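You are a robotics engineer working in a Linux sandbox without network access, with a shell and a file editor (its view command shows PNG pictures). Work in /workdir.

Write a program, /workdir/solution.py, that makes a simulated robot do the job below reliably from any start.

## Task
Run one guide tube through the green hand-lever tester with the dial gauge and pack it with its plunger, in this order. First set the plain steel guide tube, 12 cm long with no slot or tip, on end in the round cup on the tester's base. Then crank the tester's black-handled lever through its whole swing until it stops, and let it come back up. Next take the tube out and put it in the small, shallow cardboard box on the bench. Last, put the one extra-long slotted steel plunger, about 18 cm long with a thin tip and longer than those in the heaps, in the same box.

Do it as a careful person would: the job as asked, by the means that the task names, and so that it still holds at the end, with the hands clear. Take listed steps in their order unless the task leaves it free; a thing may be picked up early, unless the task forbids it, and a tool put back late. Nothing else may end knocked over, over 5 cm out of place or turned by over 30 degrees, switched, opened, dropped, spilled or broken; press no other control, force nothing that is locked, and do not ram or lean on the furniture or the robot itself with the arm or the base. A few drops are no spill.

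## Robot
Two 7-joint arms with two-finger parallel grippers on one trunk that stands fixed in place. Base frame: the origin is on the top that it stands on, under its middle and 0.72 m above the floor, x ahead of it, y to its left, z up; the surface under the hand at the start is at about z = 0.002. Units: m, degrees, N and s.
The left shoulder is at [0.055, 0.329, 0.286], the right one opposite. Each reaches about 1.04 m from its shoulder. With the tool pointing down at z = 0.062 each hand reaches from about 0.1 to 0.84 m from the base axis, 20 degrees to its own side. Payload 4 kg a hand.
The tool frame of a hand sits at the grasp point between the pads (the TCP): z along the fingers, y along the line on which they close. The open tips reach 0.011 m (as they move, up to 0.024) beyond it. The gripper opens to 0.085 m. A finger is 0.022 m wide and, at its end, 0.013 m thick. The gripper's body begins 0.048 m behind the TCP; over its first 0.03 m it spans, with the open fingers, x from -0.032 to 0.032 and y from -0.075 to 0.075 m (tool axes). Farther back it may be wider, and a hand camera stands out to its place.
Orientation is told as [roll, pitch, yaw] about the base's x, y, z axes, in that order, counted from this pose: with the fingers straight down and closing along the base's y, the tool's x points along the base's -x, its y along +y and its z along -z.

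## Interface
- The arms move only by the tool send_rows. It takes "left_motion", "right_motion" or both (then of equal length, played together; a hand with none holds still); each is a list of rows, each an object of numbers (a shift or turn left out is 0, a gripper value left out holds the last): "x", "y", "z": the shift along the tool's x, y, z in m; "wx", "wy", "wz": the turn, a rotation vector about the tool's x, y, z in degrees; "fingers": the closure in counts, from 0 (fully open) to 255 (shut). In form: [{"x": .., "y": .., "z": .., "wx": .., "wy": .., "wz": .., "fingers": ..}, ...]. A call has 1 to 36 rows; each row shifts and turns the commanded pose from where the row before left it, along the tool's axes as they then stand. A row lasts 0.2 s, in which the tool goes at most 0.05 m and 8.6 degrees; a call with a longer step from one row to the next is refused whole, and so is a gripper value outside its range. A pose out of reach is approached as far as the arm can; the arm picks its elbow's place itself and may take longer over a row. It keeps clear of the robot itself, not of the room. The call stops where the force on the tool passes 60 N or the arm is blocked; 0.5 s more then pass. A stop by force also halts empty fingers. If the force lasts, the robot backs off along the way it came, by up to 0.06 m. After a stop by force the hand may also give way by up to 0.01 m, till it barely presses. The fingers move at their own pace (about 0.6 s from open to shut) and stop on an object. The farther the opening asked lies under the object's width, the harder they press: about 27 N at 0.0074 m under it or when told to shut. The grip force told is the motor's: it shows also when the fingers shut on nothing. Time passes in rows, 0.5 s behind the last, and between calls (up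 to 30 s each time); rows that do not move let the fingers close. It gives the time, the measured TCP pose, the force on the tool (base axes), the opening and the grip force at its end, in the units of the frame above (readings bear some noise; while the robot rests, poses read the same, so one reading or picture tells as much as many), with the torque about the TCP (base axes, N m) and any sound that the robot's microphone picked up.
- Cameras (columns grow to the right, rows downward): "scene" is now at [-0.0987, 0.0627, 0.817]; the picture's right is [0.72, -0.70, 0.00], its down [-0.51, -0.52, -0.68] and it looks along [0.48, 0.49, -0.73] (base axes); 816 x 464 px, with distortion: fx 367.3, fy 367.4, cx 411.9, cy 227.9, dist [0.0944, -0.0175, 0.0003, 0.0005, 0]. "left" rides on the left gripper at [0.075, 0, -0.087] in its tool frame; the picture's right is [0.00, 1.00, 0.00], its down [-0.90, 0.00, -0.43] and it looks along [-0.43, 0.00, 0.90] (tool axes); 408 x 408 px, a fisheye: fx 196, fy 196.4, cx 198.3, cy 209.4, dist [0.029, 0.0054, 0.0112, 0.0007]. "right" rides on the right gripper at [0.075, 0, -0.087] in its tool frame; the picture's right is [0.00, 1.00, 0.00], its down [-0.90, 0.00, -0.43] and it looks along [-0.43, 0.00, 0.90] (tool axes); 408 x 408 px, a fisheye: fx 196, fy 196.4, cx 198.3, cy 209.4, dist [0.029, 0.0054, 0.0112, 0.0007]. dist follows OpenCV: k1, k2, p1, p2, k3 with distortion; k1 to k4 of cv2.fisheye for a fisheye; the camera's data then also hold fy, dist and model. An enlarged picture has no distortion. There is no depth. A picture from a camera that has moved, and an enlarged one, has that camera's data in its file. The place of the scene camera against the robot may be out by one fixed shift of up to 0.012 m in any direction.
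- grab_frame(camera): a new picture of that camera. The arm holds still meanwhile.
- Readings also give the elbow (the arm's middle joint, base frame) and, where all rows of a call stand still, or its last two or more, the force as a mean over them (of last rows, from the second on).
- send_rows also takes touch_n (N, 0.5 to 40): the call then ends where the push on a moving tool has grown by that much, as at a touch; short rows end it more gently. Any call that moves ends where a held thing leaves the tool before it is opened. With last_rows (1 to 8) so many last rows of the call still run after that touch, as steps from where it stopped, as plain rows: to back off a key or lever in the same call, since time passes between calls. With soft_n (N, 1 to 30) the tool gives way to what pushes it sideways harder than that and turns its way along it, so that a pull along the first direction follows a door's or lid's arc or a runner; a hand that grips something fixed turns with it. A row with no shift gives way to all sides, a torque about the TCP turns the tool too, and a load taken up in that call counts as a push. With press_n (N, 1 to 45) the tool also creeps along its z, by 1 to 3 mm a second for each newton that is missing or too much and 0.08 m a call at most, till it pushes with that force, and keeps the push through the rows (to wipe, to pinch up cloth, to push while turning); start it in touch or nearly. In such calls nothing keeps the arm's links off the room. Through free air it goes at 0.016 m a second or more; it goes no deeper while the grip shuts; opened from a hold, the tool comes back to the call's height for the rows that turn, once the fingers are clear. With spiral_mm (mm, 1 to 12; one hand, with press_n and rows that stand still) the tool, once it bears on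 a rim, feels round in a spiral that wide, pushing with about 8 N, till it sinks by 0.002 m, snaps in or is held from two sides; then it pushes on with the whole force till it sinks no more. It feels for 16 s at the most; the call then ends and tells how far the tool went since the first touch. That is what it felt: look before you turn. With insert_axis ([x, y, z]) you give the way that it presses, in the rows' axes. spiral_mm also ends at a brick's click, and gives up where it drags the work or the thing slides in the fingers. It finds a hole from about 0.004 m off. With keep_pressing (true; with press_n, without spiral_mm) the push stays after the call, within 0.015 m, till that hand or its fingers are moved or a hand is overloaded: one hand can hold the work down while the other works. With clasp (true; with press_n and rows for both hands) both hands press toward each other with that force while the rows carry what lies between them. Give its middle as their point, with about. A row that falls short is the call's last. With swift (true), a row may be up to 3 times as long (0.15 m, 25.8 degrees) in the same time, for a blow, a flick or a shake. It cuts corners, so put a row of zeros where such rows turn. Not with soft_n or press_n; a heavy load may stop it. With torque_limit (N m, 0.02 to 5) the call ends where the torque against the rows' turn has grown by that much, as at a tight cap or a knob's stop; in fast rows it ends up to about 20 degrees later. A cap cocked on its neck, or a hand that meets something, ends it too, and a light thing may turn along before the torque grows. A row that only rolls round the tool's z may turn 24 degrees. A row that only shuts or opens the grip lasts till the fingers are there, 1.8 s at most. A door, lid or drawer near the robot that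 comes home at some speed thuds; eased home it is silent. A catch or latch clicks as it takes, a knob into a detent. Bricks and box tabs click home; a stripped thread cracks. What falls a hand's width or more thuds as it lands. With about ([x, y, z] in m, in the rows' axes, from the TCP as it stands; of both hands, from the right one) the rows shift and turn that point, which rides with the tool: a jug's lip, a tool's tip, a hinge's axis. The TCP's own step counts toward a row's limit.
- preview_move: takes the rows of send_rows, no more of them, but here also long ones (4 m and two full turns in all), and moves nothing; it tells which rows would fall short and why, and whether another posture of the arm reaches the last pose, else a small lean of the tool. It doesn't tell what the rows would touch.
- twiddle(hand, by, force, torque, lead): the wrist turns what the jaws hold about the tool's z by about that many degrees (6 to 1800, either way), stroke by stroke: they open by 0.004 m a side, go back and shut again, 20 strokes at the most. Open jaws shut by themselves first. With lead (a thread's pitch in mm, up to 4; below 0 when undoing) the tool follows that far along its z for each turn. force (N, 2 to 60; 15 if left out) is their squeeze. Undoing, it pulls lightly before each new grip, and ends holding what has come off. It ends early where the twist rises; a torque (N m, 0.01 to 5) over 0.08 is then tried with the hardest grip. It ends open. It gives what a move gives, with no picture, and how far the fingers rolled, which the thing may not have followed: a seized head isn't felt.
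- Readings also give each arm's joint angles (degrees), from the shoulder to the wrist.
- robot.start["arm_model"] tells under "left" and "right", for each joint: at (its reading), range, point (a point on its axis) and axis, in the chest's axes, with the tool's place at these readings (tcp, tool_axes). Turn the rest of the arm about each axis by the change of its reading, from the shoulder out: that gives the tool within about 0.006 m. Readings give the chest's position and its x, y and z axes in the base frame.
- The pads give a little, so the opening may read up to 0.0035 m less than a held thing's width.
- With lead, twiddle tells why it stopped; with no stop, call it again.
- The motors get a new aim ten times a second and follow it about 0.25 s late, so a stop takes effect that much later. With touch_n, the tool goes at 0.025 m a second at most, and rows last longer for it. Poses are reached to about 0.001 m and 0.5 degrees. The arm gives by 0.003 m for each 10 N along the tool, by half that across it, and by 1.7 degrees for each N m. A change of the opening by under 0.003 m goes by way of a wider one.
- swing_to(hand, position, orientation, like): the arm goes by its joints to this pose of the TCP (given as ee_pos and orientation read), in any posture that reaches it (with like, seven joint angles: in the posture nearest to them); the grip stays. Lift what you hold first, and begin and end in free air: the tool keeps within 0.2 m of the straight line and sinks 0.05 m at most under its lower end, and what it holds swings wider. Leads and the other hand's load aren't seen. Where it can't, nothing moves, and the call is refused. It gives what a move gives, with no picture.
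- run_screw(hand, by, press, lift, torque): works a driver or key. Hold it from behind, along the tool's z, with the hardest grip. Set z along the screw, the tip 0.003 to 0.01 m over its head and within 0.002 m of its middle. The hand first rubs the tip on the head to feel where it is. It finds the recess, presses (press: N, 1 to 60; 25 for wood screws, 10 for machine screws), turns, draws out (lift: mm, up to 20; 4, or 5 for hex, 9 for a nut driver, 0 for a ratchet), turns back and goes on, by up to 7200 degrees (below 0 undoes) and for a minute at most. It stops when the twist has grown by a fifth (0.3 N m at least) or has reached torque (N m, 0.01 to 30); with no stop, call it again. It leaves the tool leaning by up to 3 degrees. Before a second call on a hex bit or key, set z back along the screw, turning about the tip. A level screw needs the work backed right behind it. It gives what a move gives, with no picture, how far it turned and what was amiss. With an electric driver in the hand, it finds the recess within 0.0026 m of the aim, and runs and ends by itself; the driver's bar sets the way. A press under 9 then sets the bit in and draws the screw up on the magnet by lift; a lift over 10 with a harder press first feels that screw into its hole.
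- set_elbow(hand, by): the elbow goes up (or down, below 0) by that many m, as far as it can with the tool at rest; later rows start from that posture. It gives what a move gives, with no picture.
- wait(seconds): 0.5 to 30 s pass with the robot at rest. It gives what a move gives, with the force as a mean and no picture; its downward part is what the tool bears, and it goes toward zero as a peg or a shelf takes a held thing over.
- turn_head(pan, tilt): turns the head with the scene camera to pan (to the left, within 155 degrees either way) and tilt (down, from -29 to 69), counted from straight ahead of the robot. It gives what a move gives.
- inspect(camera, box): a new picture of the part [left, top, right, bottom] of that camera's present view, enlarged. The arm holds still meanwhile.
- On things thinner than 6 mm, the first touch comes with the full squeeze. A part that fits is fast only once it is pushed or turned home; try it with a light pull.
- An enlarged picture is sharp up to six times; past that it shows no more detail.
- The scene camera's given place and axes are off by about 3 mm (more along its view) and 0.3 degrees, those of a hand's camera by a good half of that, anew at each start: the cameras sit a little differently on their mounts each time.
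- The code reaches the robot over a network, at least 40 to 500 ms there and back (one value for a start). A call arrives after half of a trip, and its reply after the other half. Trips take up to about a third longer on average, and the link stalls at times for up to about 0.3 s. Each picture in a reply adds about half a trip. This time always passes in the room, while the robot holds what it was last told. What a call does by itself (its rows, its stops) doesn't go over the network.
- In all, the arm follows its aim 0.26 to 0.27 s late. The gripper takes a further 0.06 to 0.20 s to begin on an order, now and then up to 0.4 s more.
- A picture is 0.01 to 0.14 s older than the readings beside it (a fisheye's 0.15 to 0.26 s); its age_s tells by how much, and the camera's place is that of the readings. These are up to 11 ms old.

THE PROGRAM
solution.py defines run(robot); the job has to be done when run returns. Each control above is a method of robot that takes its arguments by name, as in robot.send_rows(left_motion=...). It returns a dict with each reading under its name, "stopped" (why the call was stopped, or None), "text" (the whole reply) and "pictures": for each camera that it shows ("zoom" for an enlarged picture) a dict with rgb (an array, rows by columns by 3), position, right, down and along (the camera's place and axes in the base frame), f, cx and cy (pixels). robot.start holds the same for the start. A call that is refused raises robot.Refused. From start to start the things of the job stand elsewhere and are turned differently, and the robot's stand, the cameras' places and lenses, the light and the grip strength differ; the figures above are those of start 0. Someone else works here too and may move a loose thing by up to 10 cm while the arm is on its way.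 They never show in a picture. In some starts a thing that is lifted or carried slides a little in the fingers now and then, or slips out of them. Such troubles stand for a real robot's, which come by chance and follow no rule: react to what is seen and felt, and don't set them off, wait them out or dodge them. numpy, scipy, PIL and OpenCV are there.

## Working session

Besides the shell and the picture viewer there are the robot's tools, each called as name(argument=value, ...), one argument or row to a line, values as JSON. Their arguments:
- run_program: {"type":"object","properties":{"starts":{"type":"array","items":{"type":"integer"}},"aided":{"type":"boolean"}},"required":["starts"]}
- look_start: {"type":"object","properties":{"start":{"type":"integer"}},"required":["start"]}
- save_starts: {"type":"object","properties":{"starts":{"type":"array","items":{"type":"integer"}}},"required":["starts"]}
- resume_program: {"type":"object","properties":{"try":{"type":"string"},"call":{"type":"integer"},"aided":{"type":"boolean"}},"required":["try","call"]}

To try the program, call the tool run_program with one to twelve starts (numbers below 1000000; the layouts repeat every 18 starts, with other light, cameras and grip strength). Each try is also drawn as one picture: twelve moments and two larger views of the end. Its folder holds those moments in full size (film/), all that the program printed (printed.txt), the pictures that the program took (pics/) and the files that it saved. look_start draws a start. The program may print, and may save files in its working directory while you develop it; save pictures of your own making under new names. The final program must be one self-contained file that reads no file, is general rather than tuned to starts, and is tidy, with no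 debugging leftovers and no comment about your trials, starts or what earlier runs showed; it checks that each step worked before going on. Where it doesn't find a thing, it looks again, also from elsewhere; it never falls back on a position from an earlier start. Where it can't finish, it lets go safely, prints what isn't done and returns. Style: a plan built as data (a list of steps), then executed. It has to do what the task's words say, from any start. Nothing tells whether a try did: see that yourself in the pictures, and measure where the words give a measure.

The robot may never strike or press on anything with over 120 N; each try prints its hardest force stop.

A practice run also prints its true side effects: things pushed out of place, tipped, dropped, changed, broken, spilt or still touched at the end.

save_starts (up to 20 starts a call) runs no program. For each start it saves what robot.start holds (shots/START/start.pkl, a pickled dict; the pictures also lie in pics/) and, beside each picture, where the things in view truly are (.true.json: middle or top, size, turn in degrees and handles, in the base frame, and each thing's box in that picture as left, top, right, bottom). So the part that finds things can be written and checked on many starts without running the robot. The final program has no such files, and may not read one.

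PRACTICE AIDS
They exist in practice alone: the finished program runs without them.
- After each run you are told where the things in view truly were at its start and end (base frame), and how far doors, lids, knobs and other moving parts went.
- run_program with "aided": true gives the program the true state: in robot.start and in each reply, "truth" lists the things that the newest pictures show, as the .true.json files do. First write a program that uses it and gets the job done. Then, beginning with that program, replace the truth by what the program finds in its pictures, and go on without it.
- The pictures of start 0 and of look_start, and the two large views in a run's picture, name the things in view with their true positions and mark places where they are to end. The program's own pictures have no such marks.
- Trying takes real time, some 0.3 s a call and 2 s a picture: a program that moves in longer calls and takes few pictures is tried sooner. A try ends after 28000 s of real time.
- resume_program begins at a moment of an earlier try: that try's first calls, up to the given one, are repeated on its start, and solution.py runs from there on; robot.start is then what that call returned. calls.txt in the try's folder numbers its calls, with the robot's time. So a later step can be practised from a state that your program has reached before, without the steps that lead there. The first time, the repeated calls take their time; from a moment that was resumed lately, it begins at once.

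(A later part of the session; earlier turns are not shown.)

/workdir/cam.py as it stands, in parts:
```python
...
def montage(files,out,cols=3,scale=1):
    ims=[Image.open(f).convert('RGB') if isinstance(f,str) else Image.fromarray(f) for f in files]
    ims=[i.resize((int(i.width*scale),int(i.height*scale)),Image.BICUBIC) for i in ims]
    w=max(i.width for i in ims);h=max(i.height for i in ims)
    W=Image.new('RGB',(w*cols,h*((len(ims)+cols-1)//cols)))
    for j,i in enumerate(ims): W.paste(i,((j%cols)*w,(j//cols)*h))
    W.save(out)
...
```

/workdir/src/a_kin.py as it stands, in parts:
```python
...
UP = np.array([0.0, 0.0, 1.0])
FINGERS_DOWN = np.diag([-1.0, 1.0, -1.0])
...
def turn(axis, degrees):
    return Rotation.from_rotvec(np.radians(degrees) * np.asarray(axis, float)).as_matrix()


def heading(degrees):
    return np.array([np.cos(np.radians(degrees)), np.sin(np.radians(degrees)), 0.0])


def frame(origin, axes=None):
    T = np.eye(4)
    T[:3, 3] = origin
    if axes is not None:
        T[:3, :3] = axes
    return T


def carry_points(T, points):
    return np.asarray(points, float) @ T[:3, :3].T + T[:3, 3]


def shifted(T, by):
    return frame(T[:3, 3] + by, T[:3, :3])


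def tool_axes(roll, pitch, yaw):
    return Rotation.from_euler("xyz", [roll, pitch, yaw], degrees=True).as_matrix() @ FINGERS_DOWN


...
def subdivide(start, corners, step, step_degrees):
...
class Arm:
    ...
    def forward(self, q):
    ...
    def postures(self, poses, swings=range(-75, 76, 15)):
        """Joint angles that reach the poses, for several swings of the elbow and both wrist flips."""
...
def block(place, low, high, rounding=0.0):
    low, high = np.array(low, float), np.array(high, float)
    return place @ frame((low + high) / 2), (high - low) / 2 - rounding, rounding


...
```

View /workdir/pics/m.png

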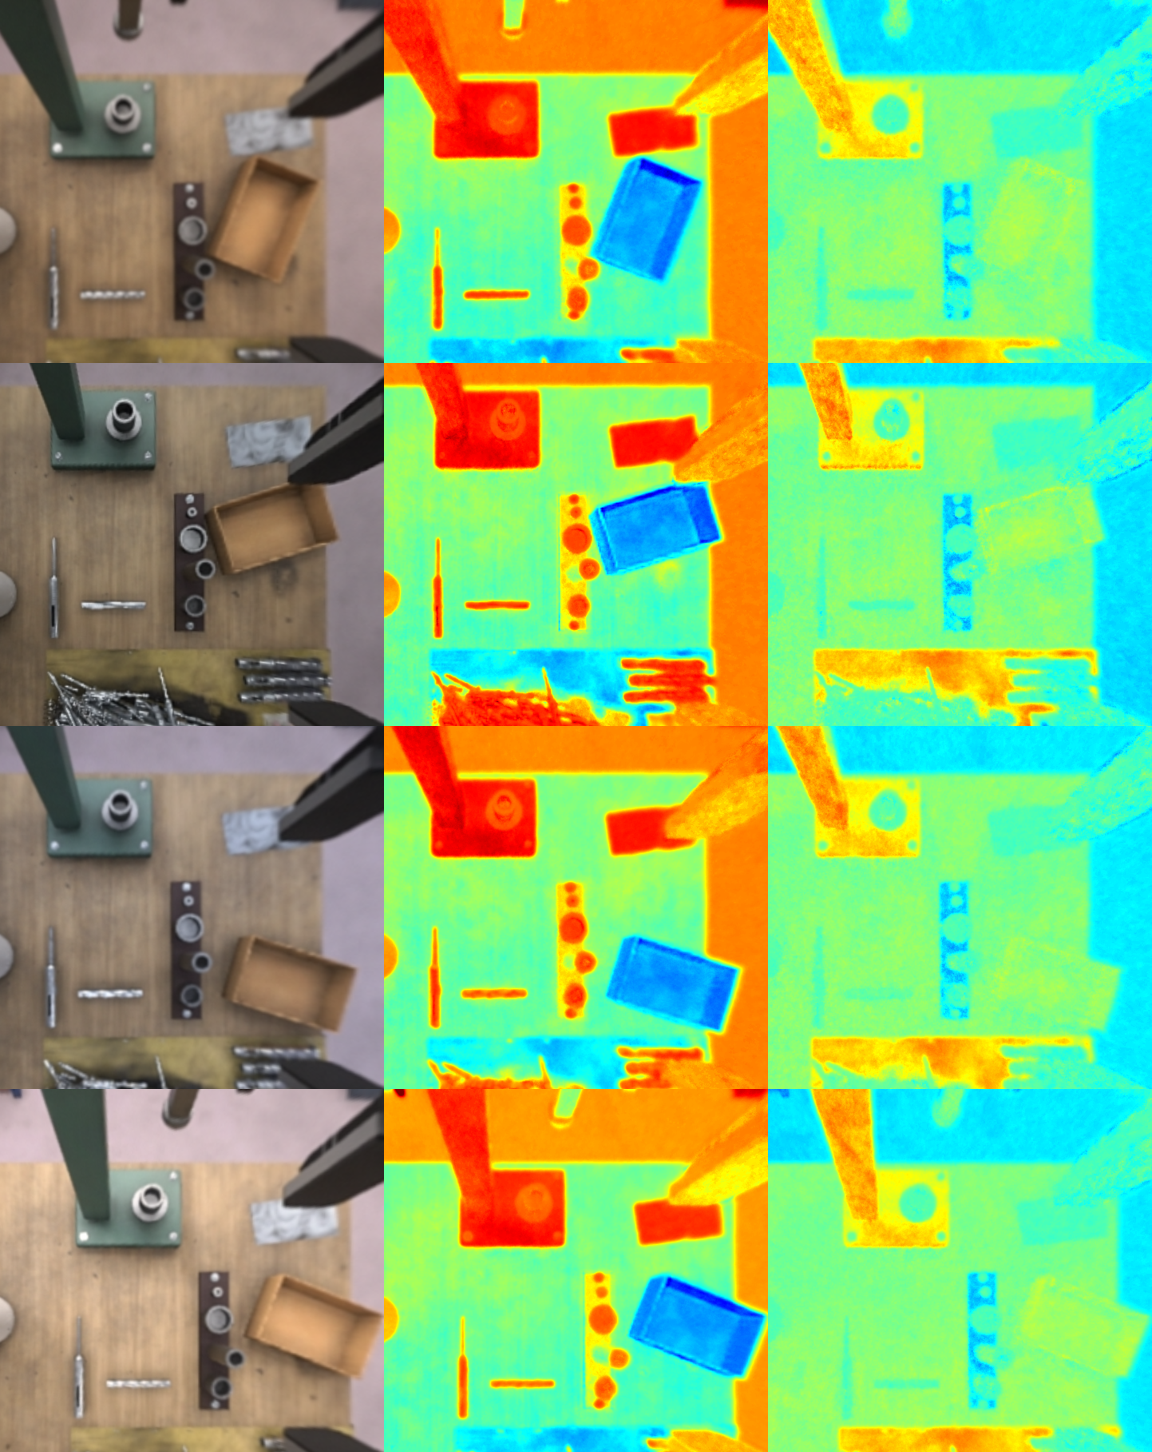

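```bash
cd /workdir; cat > src/b_dev.py <<'E'
class Setback(Exception):
    pass

def tester_blocks(T):
    return [block(T,(-.128,-.065,-.05),(.058,.065,.025)),block(T,(-.12,-.027,0),(-.068,.027,.37)),block(T,(-.12,-.04,.287),(.042,.045,.373)),
       block(T,(-.015,-.015,.224),(.015,.015,.44))]

class Hand:
    def __init__(self, robot):
        self.robot=robot; self.r=robot.start; self.arm=Arm(robot.start,'left')
    @property
    def pose(self): return frame(self.r['left_ee_pos'],tool_axes(*self.r['left_orientation']))
    @property
    def q(self): return np.radians(self.r['left_joint angles'])
    def note(self,r,tag=''):
        self.r=r;h='left'
        std=('stopped','text','truth','pictures','chest position','chest axes','head pan, tilt','time_s')
        print(tag,r['time_s'],r[h+'_ee_pos'],r[h+'_orientation'],r[h+'_joint angles'],'F',r[h+'_ft_force'],'T',r[h+'_torque'],'w',r[h+'_grip_width'],r[h+'_grip_force'],r['stopped'],{k:v for k,v in r.items() if k not in std and not k.startswith(('left_','right_')) and 'allow a turn' not in k})
        for t in r.get('truth',[]):
            if t['name'] in('guide tube',): print('      tube',t['centre'],t['yaw'],t['tilt'],t['foot_top_z'],'in tool',carry_points(np.linalg.inv(self.pose),t['centre']).round(4))
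            if t['name'] in('tester lever',) and abs(t['now'])>0.01: print('      lever',t['now'])
    def swing(self,q):
        T=self.arm.forward(q[None])[0][0]
        e=Rotation.from_matrix(T[:3,:3]@FINGERS_DOWN).as_euler('xyz',degrees=True)
        print('swing to',np.degrees(q).round(1))
        self.note(self.robot.swing_to(hand='left',position=T[:3,3].tolist(),orientation=e.tolist(),like=np.degrees(q).tolist()),'swing')
    def glide(self,corners,step=0.025,deg=6,still=2,start=None,**kw):
        start=self.pose if start is None else start
        dense=np.concatenate([start[None],subdivide(start,corners,step/8,deg/8)])
        cost=np.r_[0,np.cumsum([max(f/step,a/deg) for f,a in map(gap,dense,dense[1:])])]
        n=int(np.ceil(cost[-1]+2)); w=np.minimum(np.minimum(np.arange(n)+1,n-np.arange(n)),3.); at=np.cumsum(w)/w.sum()*cost[-1]
        poses=dense[np.minimum(np.searchsorted(cost,at-1e-9),len(dense)-1)]
        rows=[]
        for a,b in zip([start,*poses],poses):
            d=np.linalg.inv(a)@b
            rows.append(dict(zip(('x','y','z','wx','wy','wz'),[*map(float,d[:3,3]),*map(float,Rotation.from_matrix(d[:3,:3]).as_rotvec(degrees=True))])))
        rows+=[{'x':0.0}]*still
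        for k in range(0,len(rows),36):
            self.note(self.robot.send_rows(left_motion=rows[k:k+36],**kw),'glide')
            if self.r['stopped']: break
    def grip(self,opening):
        self.note(self.robot.send_rows(left_motion=[dict(fingers=int(round(255*(1-opening/0.085))))]),'grip')
    def zoom(self,box): return self.robot.inspect(camera='left',box=box)
    def nearest(self,T,ref):
        q,_=self.arm.postures([T],range(-75,76,5)); return q[np.argmin(np.abs(np.degrees(q)-ref).sum(1))]

def rod_grasp(point,axis,tilt,roll,flip):
    y=np.cross(UP,axis); z=np.cos(np.radians(tilt))*-UP+np.sin(np.radians(tilt))*axis
    R=np.c_[np.cross(y,z),y,z]
    if R[:,0]@axis*flip<0: R=R*[-1,-1,1]
    return frame(point,turn(axis,roll)@R)
def lever_grasp(r,az,pitch,flip):
    h=heading(az); z=np.cos(np.radians(pitch))*h-np.sin(np.radians(pitch))*UP; y=np.cross(UP,h)
    R=np.c_[np.cross(y,z),y,z]
    if R[2,0]*flip<0: R=R*[-1,-1,1]
    return frame((0,0,r)+0.003*z,R)

def run(robot):
    h=Hand(robot); arm=h.arm
    def true(n):
        t=[t for t in h.r['truth'] if t['name']==n][0]; return np.array(t.get('centre',t.get('top')))
    cup=true("tester's cup")
    h.swing(np.radians([0,0,0,91,0,89,91.]))
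    h.glide([frame((cup[0]-.02,cup[1]-.04-.1,.2),tool_axes(0,-30,110))])
    robot.grab_frame(camera='left'); h.zoom([120,60,280,220])
    b=true('pack box')
    h.glide([frame((0.45,0.35,.25),tool_axes(0,-10,150)),frame((b[0]-.04,b[1],.2),tool_axes(0,10,180))])
    robot.grab_frame(camera='left'); h.zoom([110,70,290,250])
    tube=true('guide tube')
    G=rod_grasp(tube*[1,1,0]+[0.022,0,0.0278],heading(180),20,0,1)
    h.swing(h.nearest(shifted(G,UP*.09),[-18,48,-42,118,33,46,135]))
    h.grip(0.045)
    robot.grab_frame(camera='left'); h.zoom([110,60,290,240])
    tube=true('guide tube')
    G=rod_grasp(tube*[1,1,0]+[0.022,0,0.0278],heading(180),20,0,1)
    h.glide([shifted(G,UP*.02)])
    h.glide([G],step=0.004,touch_n=4)
    robot.grab_frame(camera='left')
    h.grip(0)
    G=h.pose; ends=carry_points(np.linalg.inv(G),[tube+[-.059,0,0],tube+[.059,0,0]]); print(ends)
    h.glide([shifted(G,UP*.06)])
    robot.grab_frame(camera='left'); h.zoom([120,40,280,320])
    az=115
    Rc=tool_axes(0,-70,az)
    def at(p): return frame(p-Rc@ends[0],Rc)
    over=at(cup*[1,1,0]+UP*.08); stage=shifted(over,-.1*heading(az))
    h.glide([frame((cup[0]+.02,cup[1]-.22,.15),tool_axes(0,-20,70)),stage])
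    robot.grab_frame(camera='left'); h.zoom([120,40,280,320]);h.zoom([160,60,240,140])
    h.glide([over])
    robot.grab_frame(camera='left'); h.zoom([120,40,280,320]);h.zoom([160,60,240,140])
    h.glide([at(cup+UP*.008)],step=0.01)
    h.glide([at(cup-UP*.006)],step=0.001,touch_n=2.5)
    h.note(robot.wait(seconds=0.5))
    h.grip(0.03); h.grip(0.06)
    D=h.pose
    robot.grab_frame(camera='left')
    h.glide([shifted(D,-.07*heading(az))])
    robot.grab_frame(camera='left');h.zoom([120,60,280,300])
    h.glide([shifted(D,-.12*heading(az)+UP*.05)])
    robot.grab_frame(camera='left');h.zoom([120,60,280,300])
    pivot=cup*[1,1,0]+[-.045,.042,.329]
    def L(t): return frame(pivot,turn((0,1,0),t-5.6))@lever_grasp(.18,105,20,1)
    pre=shifted(L(0),-.08*L(0)[:3,2])
    h.glide([frame((0.42,0.38,0.3),tool_axes(0,-30,140))])
    h.swing(h.nearest(frame((0.45,0.35,0.45),tool_axes(0,10,200)),[0,0,0,90,0,80,-20]))
    h.swing(h.nearest(pre,[45,0,60,110,60,80,-100]))
    robot.grab_frame(camera='left');h.zoom([120,100,280,300])
    h.glide([L(0)],touch_n=8)
    robot.grab_frame(camera='left')
    h.grip(0)
    a=0
    for b in (10,25,40,55,65,72,76,78,80,82,84):
        h.glide([L(t) for t in np.linspace(a,b,5)[1:]],start=L(a),deg=4,still=3); a=b
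        if h.r['stopped']: break
    robot.grab_frame(camera='scene')
    h.glide([L(t) for t in np.linspace(a,0,20)[1:]],start=L(a),deg=4,still=3)
    h.grip(0.06)
    h.glide([pre])
    robot.grab_frame(camera='left')
E
cat src/a_kin.py src/b_dev.py > solution.py
```

```text
(no output)
```

run_program(
  starts=[1],
  aided=true,
)

```text
start 1: the program ran to its end; ended at 104 s after 62 calls; force stops 0; side effects: none; picture: runs/005_start1/film.png
truly, at the start (base frame, m): guide tube middle [0.341, 0.31, 0.007], turned 90.0 degrees; tester's cup top [0.36, 0.635, 0.039], turned 90.0 degrees; tester lever middle [0.303, 0.677, 0.445], turned to -0.0 degrees (shut 0.0, open 80.0); pack box top [0.654, 0.417, 0.004], turned -88.0 degrees; long plunger middle [0.23, 0.343, 0.01], turned -90.0 degrees; tester ram middle [0.36, 0.635, 0.334], slid to -0.0 (shut 0.0, open 0.06); slotted plunger middle [0.393, -0.326, 0.019], turned 73.0 degrees; slotted plunger middle [0.391, -0.233, 0.029], turned -85.0 degrees; slotted plunger middle [0.409, -0.445, 0.04], turned 60.0 degrees; slotted plunger middle [0.381, -0.373, 0.011], turned -55.0 degrees; small striker middle [0.454, -0.275, 0.025], turned -49.0 degrees; wide chrome muzzle middle [0.409, -0.512, 0.053], turned 156.0 degrees; slotted plunger middle [0.298, -0.303, 0.011], turned 135.0 degrees; small striker middle [0.299, -0.369, 0.008], turned -94.0 degrees; small striker middle [0.519, -0.372, 0.042], turned -109.0 degrees; slotted plunger middle [0.346, -0.274, 0.011], turned -19.0 degrees
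truly, at the end (base frame, m): tester lever middle [0.303, 0.677, 0.445], turned to -0.0 degrees (shut 0.0, open 80.0); pack box top [0.654, 0.417, 0.004], turned -88.0 degrees; long plunger middle [0.23, 0.343, 0.01], turned -90.0 degrees; tester ram middle [0.36, 0.635, 0.334], slid to 0.0 (shut 0.0, open 0.06); slotted plunger middle [0.393, -0.326, 0.019], turned 73.0 degrees; slotted plunger middle [0.391, -0.233, 0.029], turned -85.0 degrees; slotted plunger middle [0.409, -0.445, 0.04], turned 60.0 degrees; slotted plunger middle [0.381, -0.373, 0.011], turned -55.0 degrees; small striker middle [0.454, -0.275, 0.025], turned -49.0 degrees; wide chrome muzzle middle [0.409, -0.512, 0.053], turned 156.0 degrees; slotted plunger middle [0.298, -0.303, 0.011], turned 135.0 degrees; small striker middle [0.299, -0.369, 0.008], turned -94.0 degrees; small striker middle [0.519, -0.372, 0.042], turned -109.0 degrees; slotted plunger middle [0.346, -0.274, 0.011], turned -19.0 degrees; slotted plunger middle [0.383, -0.241, 0.011], turned -98.0 degrees; slotted plunger middle [0.339, -0.195, 0.023], turned 93.0 degrees
truly, parts that move: tester lever turns from 0 (shut) to 80 (open) degrees: -0 at the start, -0 to 80 on the way, -0 at the end; tester ram slides from 0 (shut) to 60 (open) mm: -0 at the start, -0 to 58 on the way, 0 at the end; tester platen slides from 0 (shut) to 6 (open) mm: -0 at the start, -0 to 0.2 on the way, 0.1 at the end; punch plunger slides from 0 (shut) to 18 (open) mm: -0 at the start, -0 to -0 on the way, -0 at the end
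0.098] -82.0 180 [0.039, 0.157] in tool [-0.275   0.2035 -0.0057]
      lever 65.2
glide 85.4 [0.4777, 0.679, 0.4006] [-95.6, 27.2, -158.1] [12.3, 50.5, 35.5, 83.6, 65.6, 86.9, -61.4] F [1.2, -3.0, 2.2] T [0.2, -0.12, -0.02] w 0.0238 35.7 None {}
      tube [0.36, 0.635, 0.098] -82.0 180 [0.039, 0.157] in tool [-0.25    0.211  -0.0176]
      lever 72.1
glide 87.2 [0.482, 0.679, 0.3895] [-97.2, 23.6, -158.9] [12.1, 52.5, 35.2, 83.7, 66.2, 87.0, -59.8] F [0.8, -0.9, 1.6] T [0.32, -0.16, -0.17] w 0.0238 35.7 None {}
      tube [0.36, 0.635, 0.098] -82.0 180 [0.039, 0.157] in tool [-0.2355  0.2139 -0.0241]
      lever 76.0
glide 89.0 [0.484, 0.679, 0.3841] [-97.9, 21.9, -159.2] [12.0, 53.5, 35.0, 83.8, 66.5, 87.0, -59.1] F [-2.0, -1.5, 1.7] T [0.02, -0.1, -0.12] w 0.0238 35.7 None {}
      tube [0.36, 0.635, 0.098] -82.0 180 [0.039, 0.157] in tool [-0.2288  0.2147 -0.0269]
      lever 77.8
glide 90.8 [0.4859, 0.6789, 0.3779] [-98.9, 19.8, -159.5] [11.9, 54.7, 34.9, 84.0, 66.9, 87.1, -58.3] F [-3.2, -3.1, 2.3] T [0.24, -0.2, -0.29] w 0.0238 36.0 None {}
      tube [0.36, 0.635, 0.098] -82.0 180 [0.039, 0.157] in tool [-0.2202  0.216  -0.0308]
      lever 80.0
glide 92.6 [0.4858, 0.679, 0.3778] [-99.2, 19.5, -159.4] [11.9, 54.9, 34.9, 83.9, 67.0, 87.3, -58.1] F [-6.1, -5.4, 11.3] T [-0.16, -0.78, -0.08] w 0.0238 35.8 None {}
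      tube [0.36, 0.635, 0.098] -82.0 180 [0.039, 0.157] in tool [-0.219   0.2169 -0.032 ]
      lever 80.0
glide 94.4 [0.4856, 0.6792, 0.3778] [-100.0, 18.4, -159.9] [12.0, 55.2, 35.0, 84.5, 67.6, 87.2, -57.9] F [-7.7, -8.7, 21.5] T [-0.09, -1.14, -0.2] w 0.0243 36.0 None {}
      tube [0.36, 0.635, 0.098] -82.0 180 [0.039, 0.157] in tool [-0.2147  0.2204 -0.0372]
      lever 80.0
glide 100.4 [0.2976, 0.6791, 0.5061] [14.6, 68.3, -61.5] [27.0, 0.0, 40.3, 106.5, 70.0, 83.7, -111.1] F [-1.6, -0.5, 0.3] T [0.27, 0.1, -0.2] w 0.0234 35.8 None {}
      tube [0.36, 0.635, 0.098] -82.0 180 [0.039, 0.157] in tool [-0.4045  0.0107  0.0929]
      lever 0.3
grip 101.6 [0.2977, 0.6791, 0.5061] [14.6, 68.3, -61.5] [26.9, 0.0, 40.3, 106.5, 70.0, 83.7, -111.1] F [0.7, 0.8, -0.4] T [-0.03, 0.01, -0.03] w 0.06 0.0 None {}
      tube [0.36, 0.635, 0.098] -82.0 180 [0.039, 0.157] in tool [-0.4045  0.0106  0.0929]
glide 103.8 [0.3119, 0.6085, 0.5374] [14.3, 67.6, -61.6] [32.8, 0.1, 33.1, 99.8, 66.1, 97.9, -109.9] F [0.8, 0.0, 0.4] T [-0.02, 0.01, 0.0] w 0.06 0.0 None {}
      tube [0.36, 0.635, 0.098] -82.0 180 [0.039, 0.157] in tool [-0.4061  0.0118  0.1762]
```

```bash
cd /workdir; cut -c1-260 runs/005_start1/printed.txt | head -90; ls runs/005_start1/pics/*.png | xargs -n1 basename | tr '\n' ' '; python3 -c "
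from cam import *
import glob
f=sorted(glob.glob('runs/005_start1/pics/*.png'))
f=[x for x in f if '000_' not in x and 'scene' not in x]
montage(f[:12],'pics/m.png',4);montage(f[12:],'pics/m2.png',4)
"
```

```text
swing to [ 0.  0.  0. 91.  0. 89. 91.]
swing 5.6 [0.3744, 0.3291, 0.3918] [-0.1, 0.0, 89.0] [-12.3, 0.3, -12.3, 90.7, 0.1, 88.9, 91.0] F [0.5, 0.6, 0.4] T [-0.01, -0.01, -0.01] w 0.085 0.0 None {}
      tube [0.341, 0.31, 0.007] 90.0 90 [-0.002, 0.016] in tool [0.0197 0.0337 0.3847]
glide 9.2 [0.3383, 0.4945, 0.1995] [0.0, -29.9, 110.0] [-9.3, 15.6, -7.0, 119.9, 35.6, 59.9, 50.1] F [0.2, 0.6, -1.2] T [0.02, -0.01, 0.04] w 0.085 0.1 None {}
      tube [0.341, 0.31, 0.007] 90.0 90 [-0.002, 0.016] in tool [0.2471 0.0606 0.08  ]
glide 13.9 [0.6164, 0.4183, 0.1994] [-0.2, 9.9, -180.0] [-10.3, 32.7, -0.5, 82.9, -1.6, 54.6, 10.7] F [0.1, 0.2, -0.9] T [0.01, 0.0, 0.0] w 0.085 0.1 None {}
      tube [0.341, 0.31, 0.007] 90.0 90 [-0.002, 0.016] in tool [-0.3044  0.1088  0.1418]
swing to [-26.2  37.5 -42.6 109.5  21.8  63.7 152.1]
swing 22.1 [0.363, 0.3095, 0.1175] [0.1, 20.2, -0.1] [-26.9, 38.3, -44.2, 109.3, 22.9, 64.3, 150.8] F [-0.5, 0.3, 0.2] T [0.01, -0.03, -0.03] w 0.085 0.0 None {}
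      tube [0.341, 0.31, 0.007] 90.0 90 [-0.002, 0.016] in tool [-0.0175  0.0003  0.1113]
grip 23.2 [0.3631, 0.3095, 0.1175] [0.1, 20.2, -0.1] [-26.9, 38.3, -44.2, 109.3, 22.9, 64.3, 150.8] F [0.5, -0.6, -1.1] T [0.02, -0.01, 0.04] w 0.0453 0.1 None {}
      tube [0.341, 0.31, 0.007] 90.0 90 [-0.002, 0.016] in tool [-0.0174  0.0003  0.1113]
glide 25.5 [0.3632, 0.3097, 0.0485] [-0.2, 19.8, -0.2] [-23.2, 45.5, -38.4, 112.6, 28.4, 53.8, 147.6] F [0.3, -0.7, -0.1] T [0.0, -0.01, 0.01] w 0.0453 0.0 None {}
      tube [0.341, 0.31, 0.007] 90.0 90 [-0.002, 0.016] in tool [0.0068 0.0004 0.0466]
glide 28.1 [0.3618, 0.311, 0.0267] [-0.2, 19.8, 0.3] [-22.4, 47.9, -36.7, 113.3, 30.3, 50.7, 146.2] F [-0.3, 0.0, 0.3] T [0.01, 0.03, 0.0] w 0.0453 0.1 None {}
      tube [0.341, 0.31, 0.007] 90.0 90 [-0.002, 0.016] in tool [ 0.0129 -0.0008  0.0256]
grip 29.4 [0.3618, 0.3112, 0.0269] [0.1, 20.2, 0.4] [-22.1, 48.1, -36.6, 113.0, 30.2, 51.3, 146.1] F [0.3, 0.1, -0.2] T [0.03, -0.01, 0.03] w 0.0143 35.8 None {}
      tube [0.341, 0.311, 0.007] 91.0 90 [-0.002, 0.016] in tool [ 0.0127 -0.0001  0.0259]
[[ 0.06802635 -0.00072356  0.04623184]
 [-0.04271313 -0.00147623  0.00548627]]
glide 31.4 [0.3624, 0.3109, 0.0871] [0.1, 20.1, 0.4] [-25.4, 41.3, -41.5, 111.1, 25.1, 59.5, 149.3] F [0.2, 0.1, -0.9] T [0.04, 0.0, 0.04] w 0.0143 35.8 None {}
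      tube [0.342, 0.311, 0.067] 91.0 90 [0.058, 0.076] in tool [0.0122 0.0002 0.0259]
glide 38.1 [0.4098, 0.5261, 0.1599] [-0.5, -69.8, 115.3] [11.8, 51.8, 5.8, 100.7, 49.8, 82.9, 25.3] F [0.1, -0.2, 0.7] T [-0.02, 0.0, 0.0] w 0.0143 35.8 None {}
      tube [0.402, 0.544, 0.139] -82.0 179 [0.08, 0.198] in tool [ 0.0129 -0.0004  0.0255]
glide 40.7 [0.3697, 0.6141, 0.1605] [0.6, -70.3, 114.4] [4.1, 49.8, 10.1, 109.5, 58.5, 73.1, 23.7] F [0.0, 0.9, -0.3] T [0.02, 0.03, -0.03] w 0.0143 35.4 None {}
      tube [0.361, 0.633, 0.14] -82.0 180 [0.081, 0.199] in tool [ 0.0123 -0.0002  0.0265]
glide 43.2 [0.3667, 0.6177, 0.1261] [-0.1, -69.8, 115.1] [3.6, 54.0, 10.2, 109.7, 59.4, 70.0, 19.7] F [0.0, 0.0, 0.2] T [-0.04, -0.04, 0.01] w 0.0143 36.0 None {}
      tube [0.358, 0.636, 0.105] -82.0 180 [0.046, 0.164] in tool [0.0128 0.0002 0.0263]
glide 46.3 [0.3684, 0.6167, 0.1186] [0.0, -70.0, 115.0] [3.7, 55.3, 10.1, 109.1, 59.3, 69.8, 19.2] F [-1.5, -0.5, 1.8] T [0.06, 0.06, -0.01] w 0.0143 35.4 stopped in row 12 (left hand): the force on the tool changed by as much as was asked; the commanded pose 
      tube [0.36, 0.635, 0.098] -82.0 180 [0.039, 0.157] in tool [ 0.0125 -0.0001  0.026 ]
 47.4 [0.3684, 0.6167, 0.1186] [0.0, -69.9, 115.0] [3.7, 55.2, 10.1, 109.1, 59.2, 69.8, 19.2] F [-0.3, 0.8, 1.1] T [0.01, 0.04, -0.01] w 0.0143 35.6 None {}
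      tube [0.36, 0.635, 0.098] -82.0 180 [0.039, 0.157] in tool [ 0.0124 -0.0001  0.026 ]
grip 48.4 [0.3684, 0.6167, 0.1185] [0.0, -69.9, 115.0] [3.7, 55.3, 10.1, 109.1, 59.2, 69.8, 19.2] F [-0.3, -0.1, -0.3] T [0.01, -0.01, 0.01] w 0.0304 0.1 None {}
      tube [0.36, 0.635, 0.098] -82.0 180 [0.039, 0.157] in tool [ 0.0123 -0.0001  0.026 ]
grip 49.6 [0.3684, 0.6167, 0.1185] [0.0, -69.9, 115.0] [3.7, 55.3, 10.1, 109.1, 59.2, 69.8, 19.2] F [1.0, 0.7, -0.8] T [0.01, 0.01, -0.01] w 0.0605 0.0 None {}
      tube [0.36, 0.635, 0.098] -82.0 180 [0.039, 0.157] in tool [ 0.0123 -0.0001  0.026 ]
glide 51.7 [0.398, 0.5534, 0.1177] [0.0, -69.9, 115.0] [9.4, 56.6, 6.8, 102.8, 52.3, 77.0, 21.2] F [0.5, 0.2, 0.0] T [0.0, 0.0, 0.0] w 0.0605 0.0 None {}
      tube [0.36, 0.635, 0.098] -82.0 180 [0.039, 0.157] in tool [-0.0124 -0.      0.0913]
glide 54.0 [0.4189, 0.5082, 0.1681] [-0.1, -69.9, 115.1] [13.2, 51.8, 5.2, 98.0, 48.2, 85.9, 26.7] F [0.5, -0.3, 0.3] T [0.0, 0.01, 0.0] w 0.0605 0.0 None {}
      tube [0.36, 0.635, 0.098] -82.0 180 [0.039, 0.157] in tool [ 0.0178 -0.0002  0.1554]
glide 57.2 [0.419, 0.3792, 0.2999] [-0.3, -29.9, 140.1] [5.7, 25.4, -0.4, 82.7, 16.7, 97.0, 32.2] F [0.1, -0.6, -0.1] T [0.03, -0.03, 0.01] w 0.0605 0.1 None {}
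      tube [0.36, 0.635, 0.098] -82.0 180 [0.039, 0.157] in tool [-0.0808 -0.1569  0.2802]
swing to [ -0.4   4.    0.1  77.    3.3  89.6 -19.2]
swing 60.6 [0.4494, 0.3498, 0.45] [0.1, 9.9, -160.1] [3.9, 3.8, 5.0, 77.1, 2.8, 89.7, -18.7] F [0.1, -0.1, 0.6] T [0.03, -0.02, 0.0] w 0.0605 0.0 None {}
      tube [0.36, 0.635, 0.098] -82.0 180 [0.039, 0.157] in tool [-0.0477 -0.2992  0.3485]
swing to [  70.6   -0.8   70.6  100.8   67.2   98.  -110.5]
swing 66.0 [0.3134, 0.6068, 0.5365] [14.9, 67.8, -61.0] [33.9, 0.4, 34.0, 100.1, 66.2, 97.9, -110.5] F [1.1, -0.7, 0.4] T [-0.01, 0.01, -0.03] w 0.0605 0.0 None {}
      tube [0.36, 0.635, 0.098] -82.0 180 [0.039, 0.157] in tool [-0.4052  0.0095  0.176 ]
glide 70.5 [0.2973, 0.6789, 0.5059] [14.8, 67.8, -61.0] [26.4, 0.0, 39.8, 106.1, 69.4, 83.8, -110.9] F [0.0, 0.1, 0.2] T [0.04, 0.01, -0.01] w 0.0605 0.1 None {}
      tube [0.36, 0.635, 0.098] -82.0 180 [0.039, 0.157] in tool [-0.4037  0.0093  0.096 ]
grip 71.8 [0.297, 0.6788, 0.5058] [14.5, 68.1, -61.4] [26.4, 0.1, 39.8, 106.3, 69.6, 83.9, -110.9] F [-0.9, 0.0, 0.4] T [0.02, -0.04, 0.0] w 0.0238 36.0 None {}
      tube [0.36, 0.635, 0.098] -82.0 180 [0.039, 0.157] in tool [-0.404   0.0111  0.0942]
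glide 74.0 [0.3288, 0.6787, 0.5062] [-14.0, 70.4, -88.0] [23.7, 9.0, 41.0, 100.5, 66.2, 82.7, -100.8] F [-1.2, -4.4, -0.8] T [-0.18, 0.05, -0.03] w 0.0238 35.9 None {}
      tube [0.36, 0.635, 0.098] -82.0 180 [0.039, 0.157] in tool [-0.3996  0.0517  0.0848]
      lever 10.3
glide 76.4 [0.3741, 0.6789, 0.4966] [-53.1, 65.9, -124.8] [19.5, 20.8, 40.3, 93.6, 63.4, 82.8, -88.4] F [-1.8, -4.2, -0.6] T [-0.15, 0.0, 0.13] w 0.0238 36.1 None {}
      tube [0.36, 0.635, 0.098] -82.0 180 [0.039, 0.157] in tool [-0.3819  0.1061  0.0628]
      lever 25.2
glide 78.8 [0.4153, 0.6789, 0.4757] [-75.0, 55.3, -143.9] [16.0, 31.4, 38.6, 88.2, 62.6, 84.3, -78.0] F [-2.5, -3.8, 0.3] T [-0.19, 0.09, 0.19] w 0.0238 36.0 None {}
      tube [0.36, 0.635, 0.098] -82.0 180 [0.039, 0.157] in tool [-0.3507  0.1524  0.0378]
      lever 40.3
glide 81.2 [0.45, 0.6789, 0.4446] [-86.9, 42.4, -153.0] [13.7, 40.9, 37.0, 84.7, 63.4, 85.8, -69.2] F [0.0, -3.9, 3.0] T [-0.12, -0.03, 0.29] w 0.0238 36.0 None {}
      tube [0.36, 0.635, 0.098] -82.0 180 [0.039, 0.157] in tool [-0.3076  0.1881  0.0119]
      lever 55.3
glide 83.4 [0.4679, 0.6788, 0.4197] [-92.4, 33.6, -156.5] [12.8, 46.6, 36.1, 83.7, 64.6, 86.5, -64.4] F [-1.6, -1.5, 1.0] T [0.27, -0.15, -0.16] w 0.0238 35.7 None {}
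      tube [0.36, 0.635, 0.098] -82.0 180 [0.039, 0.157] in tool [-0.275   0.2035 -0.0057]
      lever 65.2
glide 85.4 [0.4777, 0.679, 0.4006] [-95.6, 27.2, -158.1] [12.3, 50.5, 35.5, 83.6, 65.6, 86.9, -61.4] F [1.2, -3.0, 2.2] T [0.2, -0.12, -0.02] w 0.0238 35.7 None {}
      tube [0.36, 0.635, 0.098] -82.0 180 [0.039, 0.157] in tool [-0.25    0.211  -0.0176]
      lever 72.1
glide 87.2 [0.482, 0.679, 0.3895] [-97.2, 23.6, -158.9] [12.1, 52.5, 35.2, 83.7, 66.2, 87.0, -59.8] F [0.8, -0.9, 1.6] T [0.32, -0.16, -0.17] w 0.0238 35.7 None {}
      tube [0.36, 0.635, 0.098] -82.0 180 [0.039, 0.157] in tool [-0.2355  0.2139 -0.0241]
      lever 76.0
glide 89.0 [0.484, 0.679, 0.3841] [-97.9, 21.9, -159.2] [12.0, 53.5, 35.0, 83.8, 66.5, 87.0, -59.1] F [-2.0, -1.5, 1.7] T [0.02, -0.1, -0.12] w 0.0238 35.7 None {}
      tube [0.36, 0.635, 0.098] -82.0 180 [0.039, 0.157] in tool [-0.2288  0.2147 -0.0269]
      lever 77.8
glide 90.8 [0.4859, 0.6789, 0.3779] [-98.9, 19.8, -159.5] [11.9, 54.7, 34.9, 84.0, 66.9, 87.1, -58.3] F [-3.2, -3.1, 2.3] T [0.24, -0.2, -0.29] w 0.0238 36.0 None {}
      tube [0.36, 0.635, 0.098] -82.0 180 [0.039, 0.157] in tool [-0.2202  0.216  -0.0308]
      lever 80.0
glide 92.6 [0.4858, 0.679, 0.3778] [-99.2, 19.5, -159.4] [11.9, 54.9, 34.9, 83.9, 67.0, 87.3, -58.1] F [-6.1, -5.4, 11.3] T [-0.16, -0.78, -0.08] w 0.0238 35.8 None {}
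      tube [0.36, 0.635, 0.098] -82.0 180 [0.039, 0.157] in tool [-0.219   0.2169 -0.032 ]
      lever 80.0
glide 94.4 [0.4856, 0.6792, 0.3778] [-100.0, 18.4, -159.9] [12.0, 55.2, 35.0, 84.5, 67.6, 87.2, -57.9] F [-7.7, -8.7, 21.5] T [-0.09, -1.14, -0.2] w 0.0243 36.0 None {}
      tube [0.36, 0.635, 0.098] -82.0 180 [0.039, 0.157] in tool [-0.2147  0.2204 -0.0372]
      lever 80.0
glide 100.4 [0.2976, 0.6791, 0.5061] [14.6, 68.3, -61.5] [27.0, 0.0, 40.3, 106.5, 70.0, 83.7, -111.1] F [-1.6, -0.5, 0.3] T [0.27, 0.1, -0.2] w 0.0234 35.8 None {}
      tube [0.36, 0.635, 0.098] -82.0 180 [0.039, 0.157] in tool [-0.4045  0.0107  0.0929]
      lever 0.3
grip 101.6 [0.2977, 0.6791, 0.5061] [14.6, 68.3, -61.5] [26.9, 0.0, 40.3, 106.5, 70.0, 83.7, -111.1] F [0.7, 0.8, -0.4] T [-0.03, 0.01, -0.03] w 0.06 0.0 None {}
      tube [0.36, 0.635, 0.098] -82.0 180 [0.039, 0.157] in tool [-0.4045  0.0106  0.0929]
000_left.png 000_right.png 000_scene.png 004_left.png 005_zoom.png 008_left.png 009_zoom.png 013_left.png 014_zoom.png 018_left.png 021_left.png 022_zoom.png 025_left.png 026_zoom.png 027_zoom.png 029_left.png 030_zoom.png 031_zoom.png 039_left.png 041_left.png 042_zoom.png 045_left.png 046_zoom.png 052_left.png 053_zoom.png 055_left.png 072_scene.png 077_left.png 
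```

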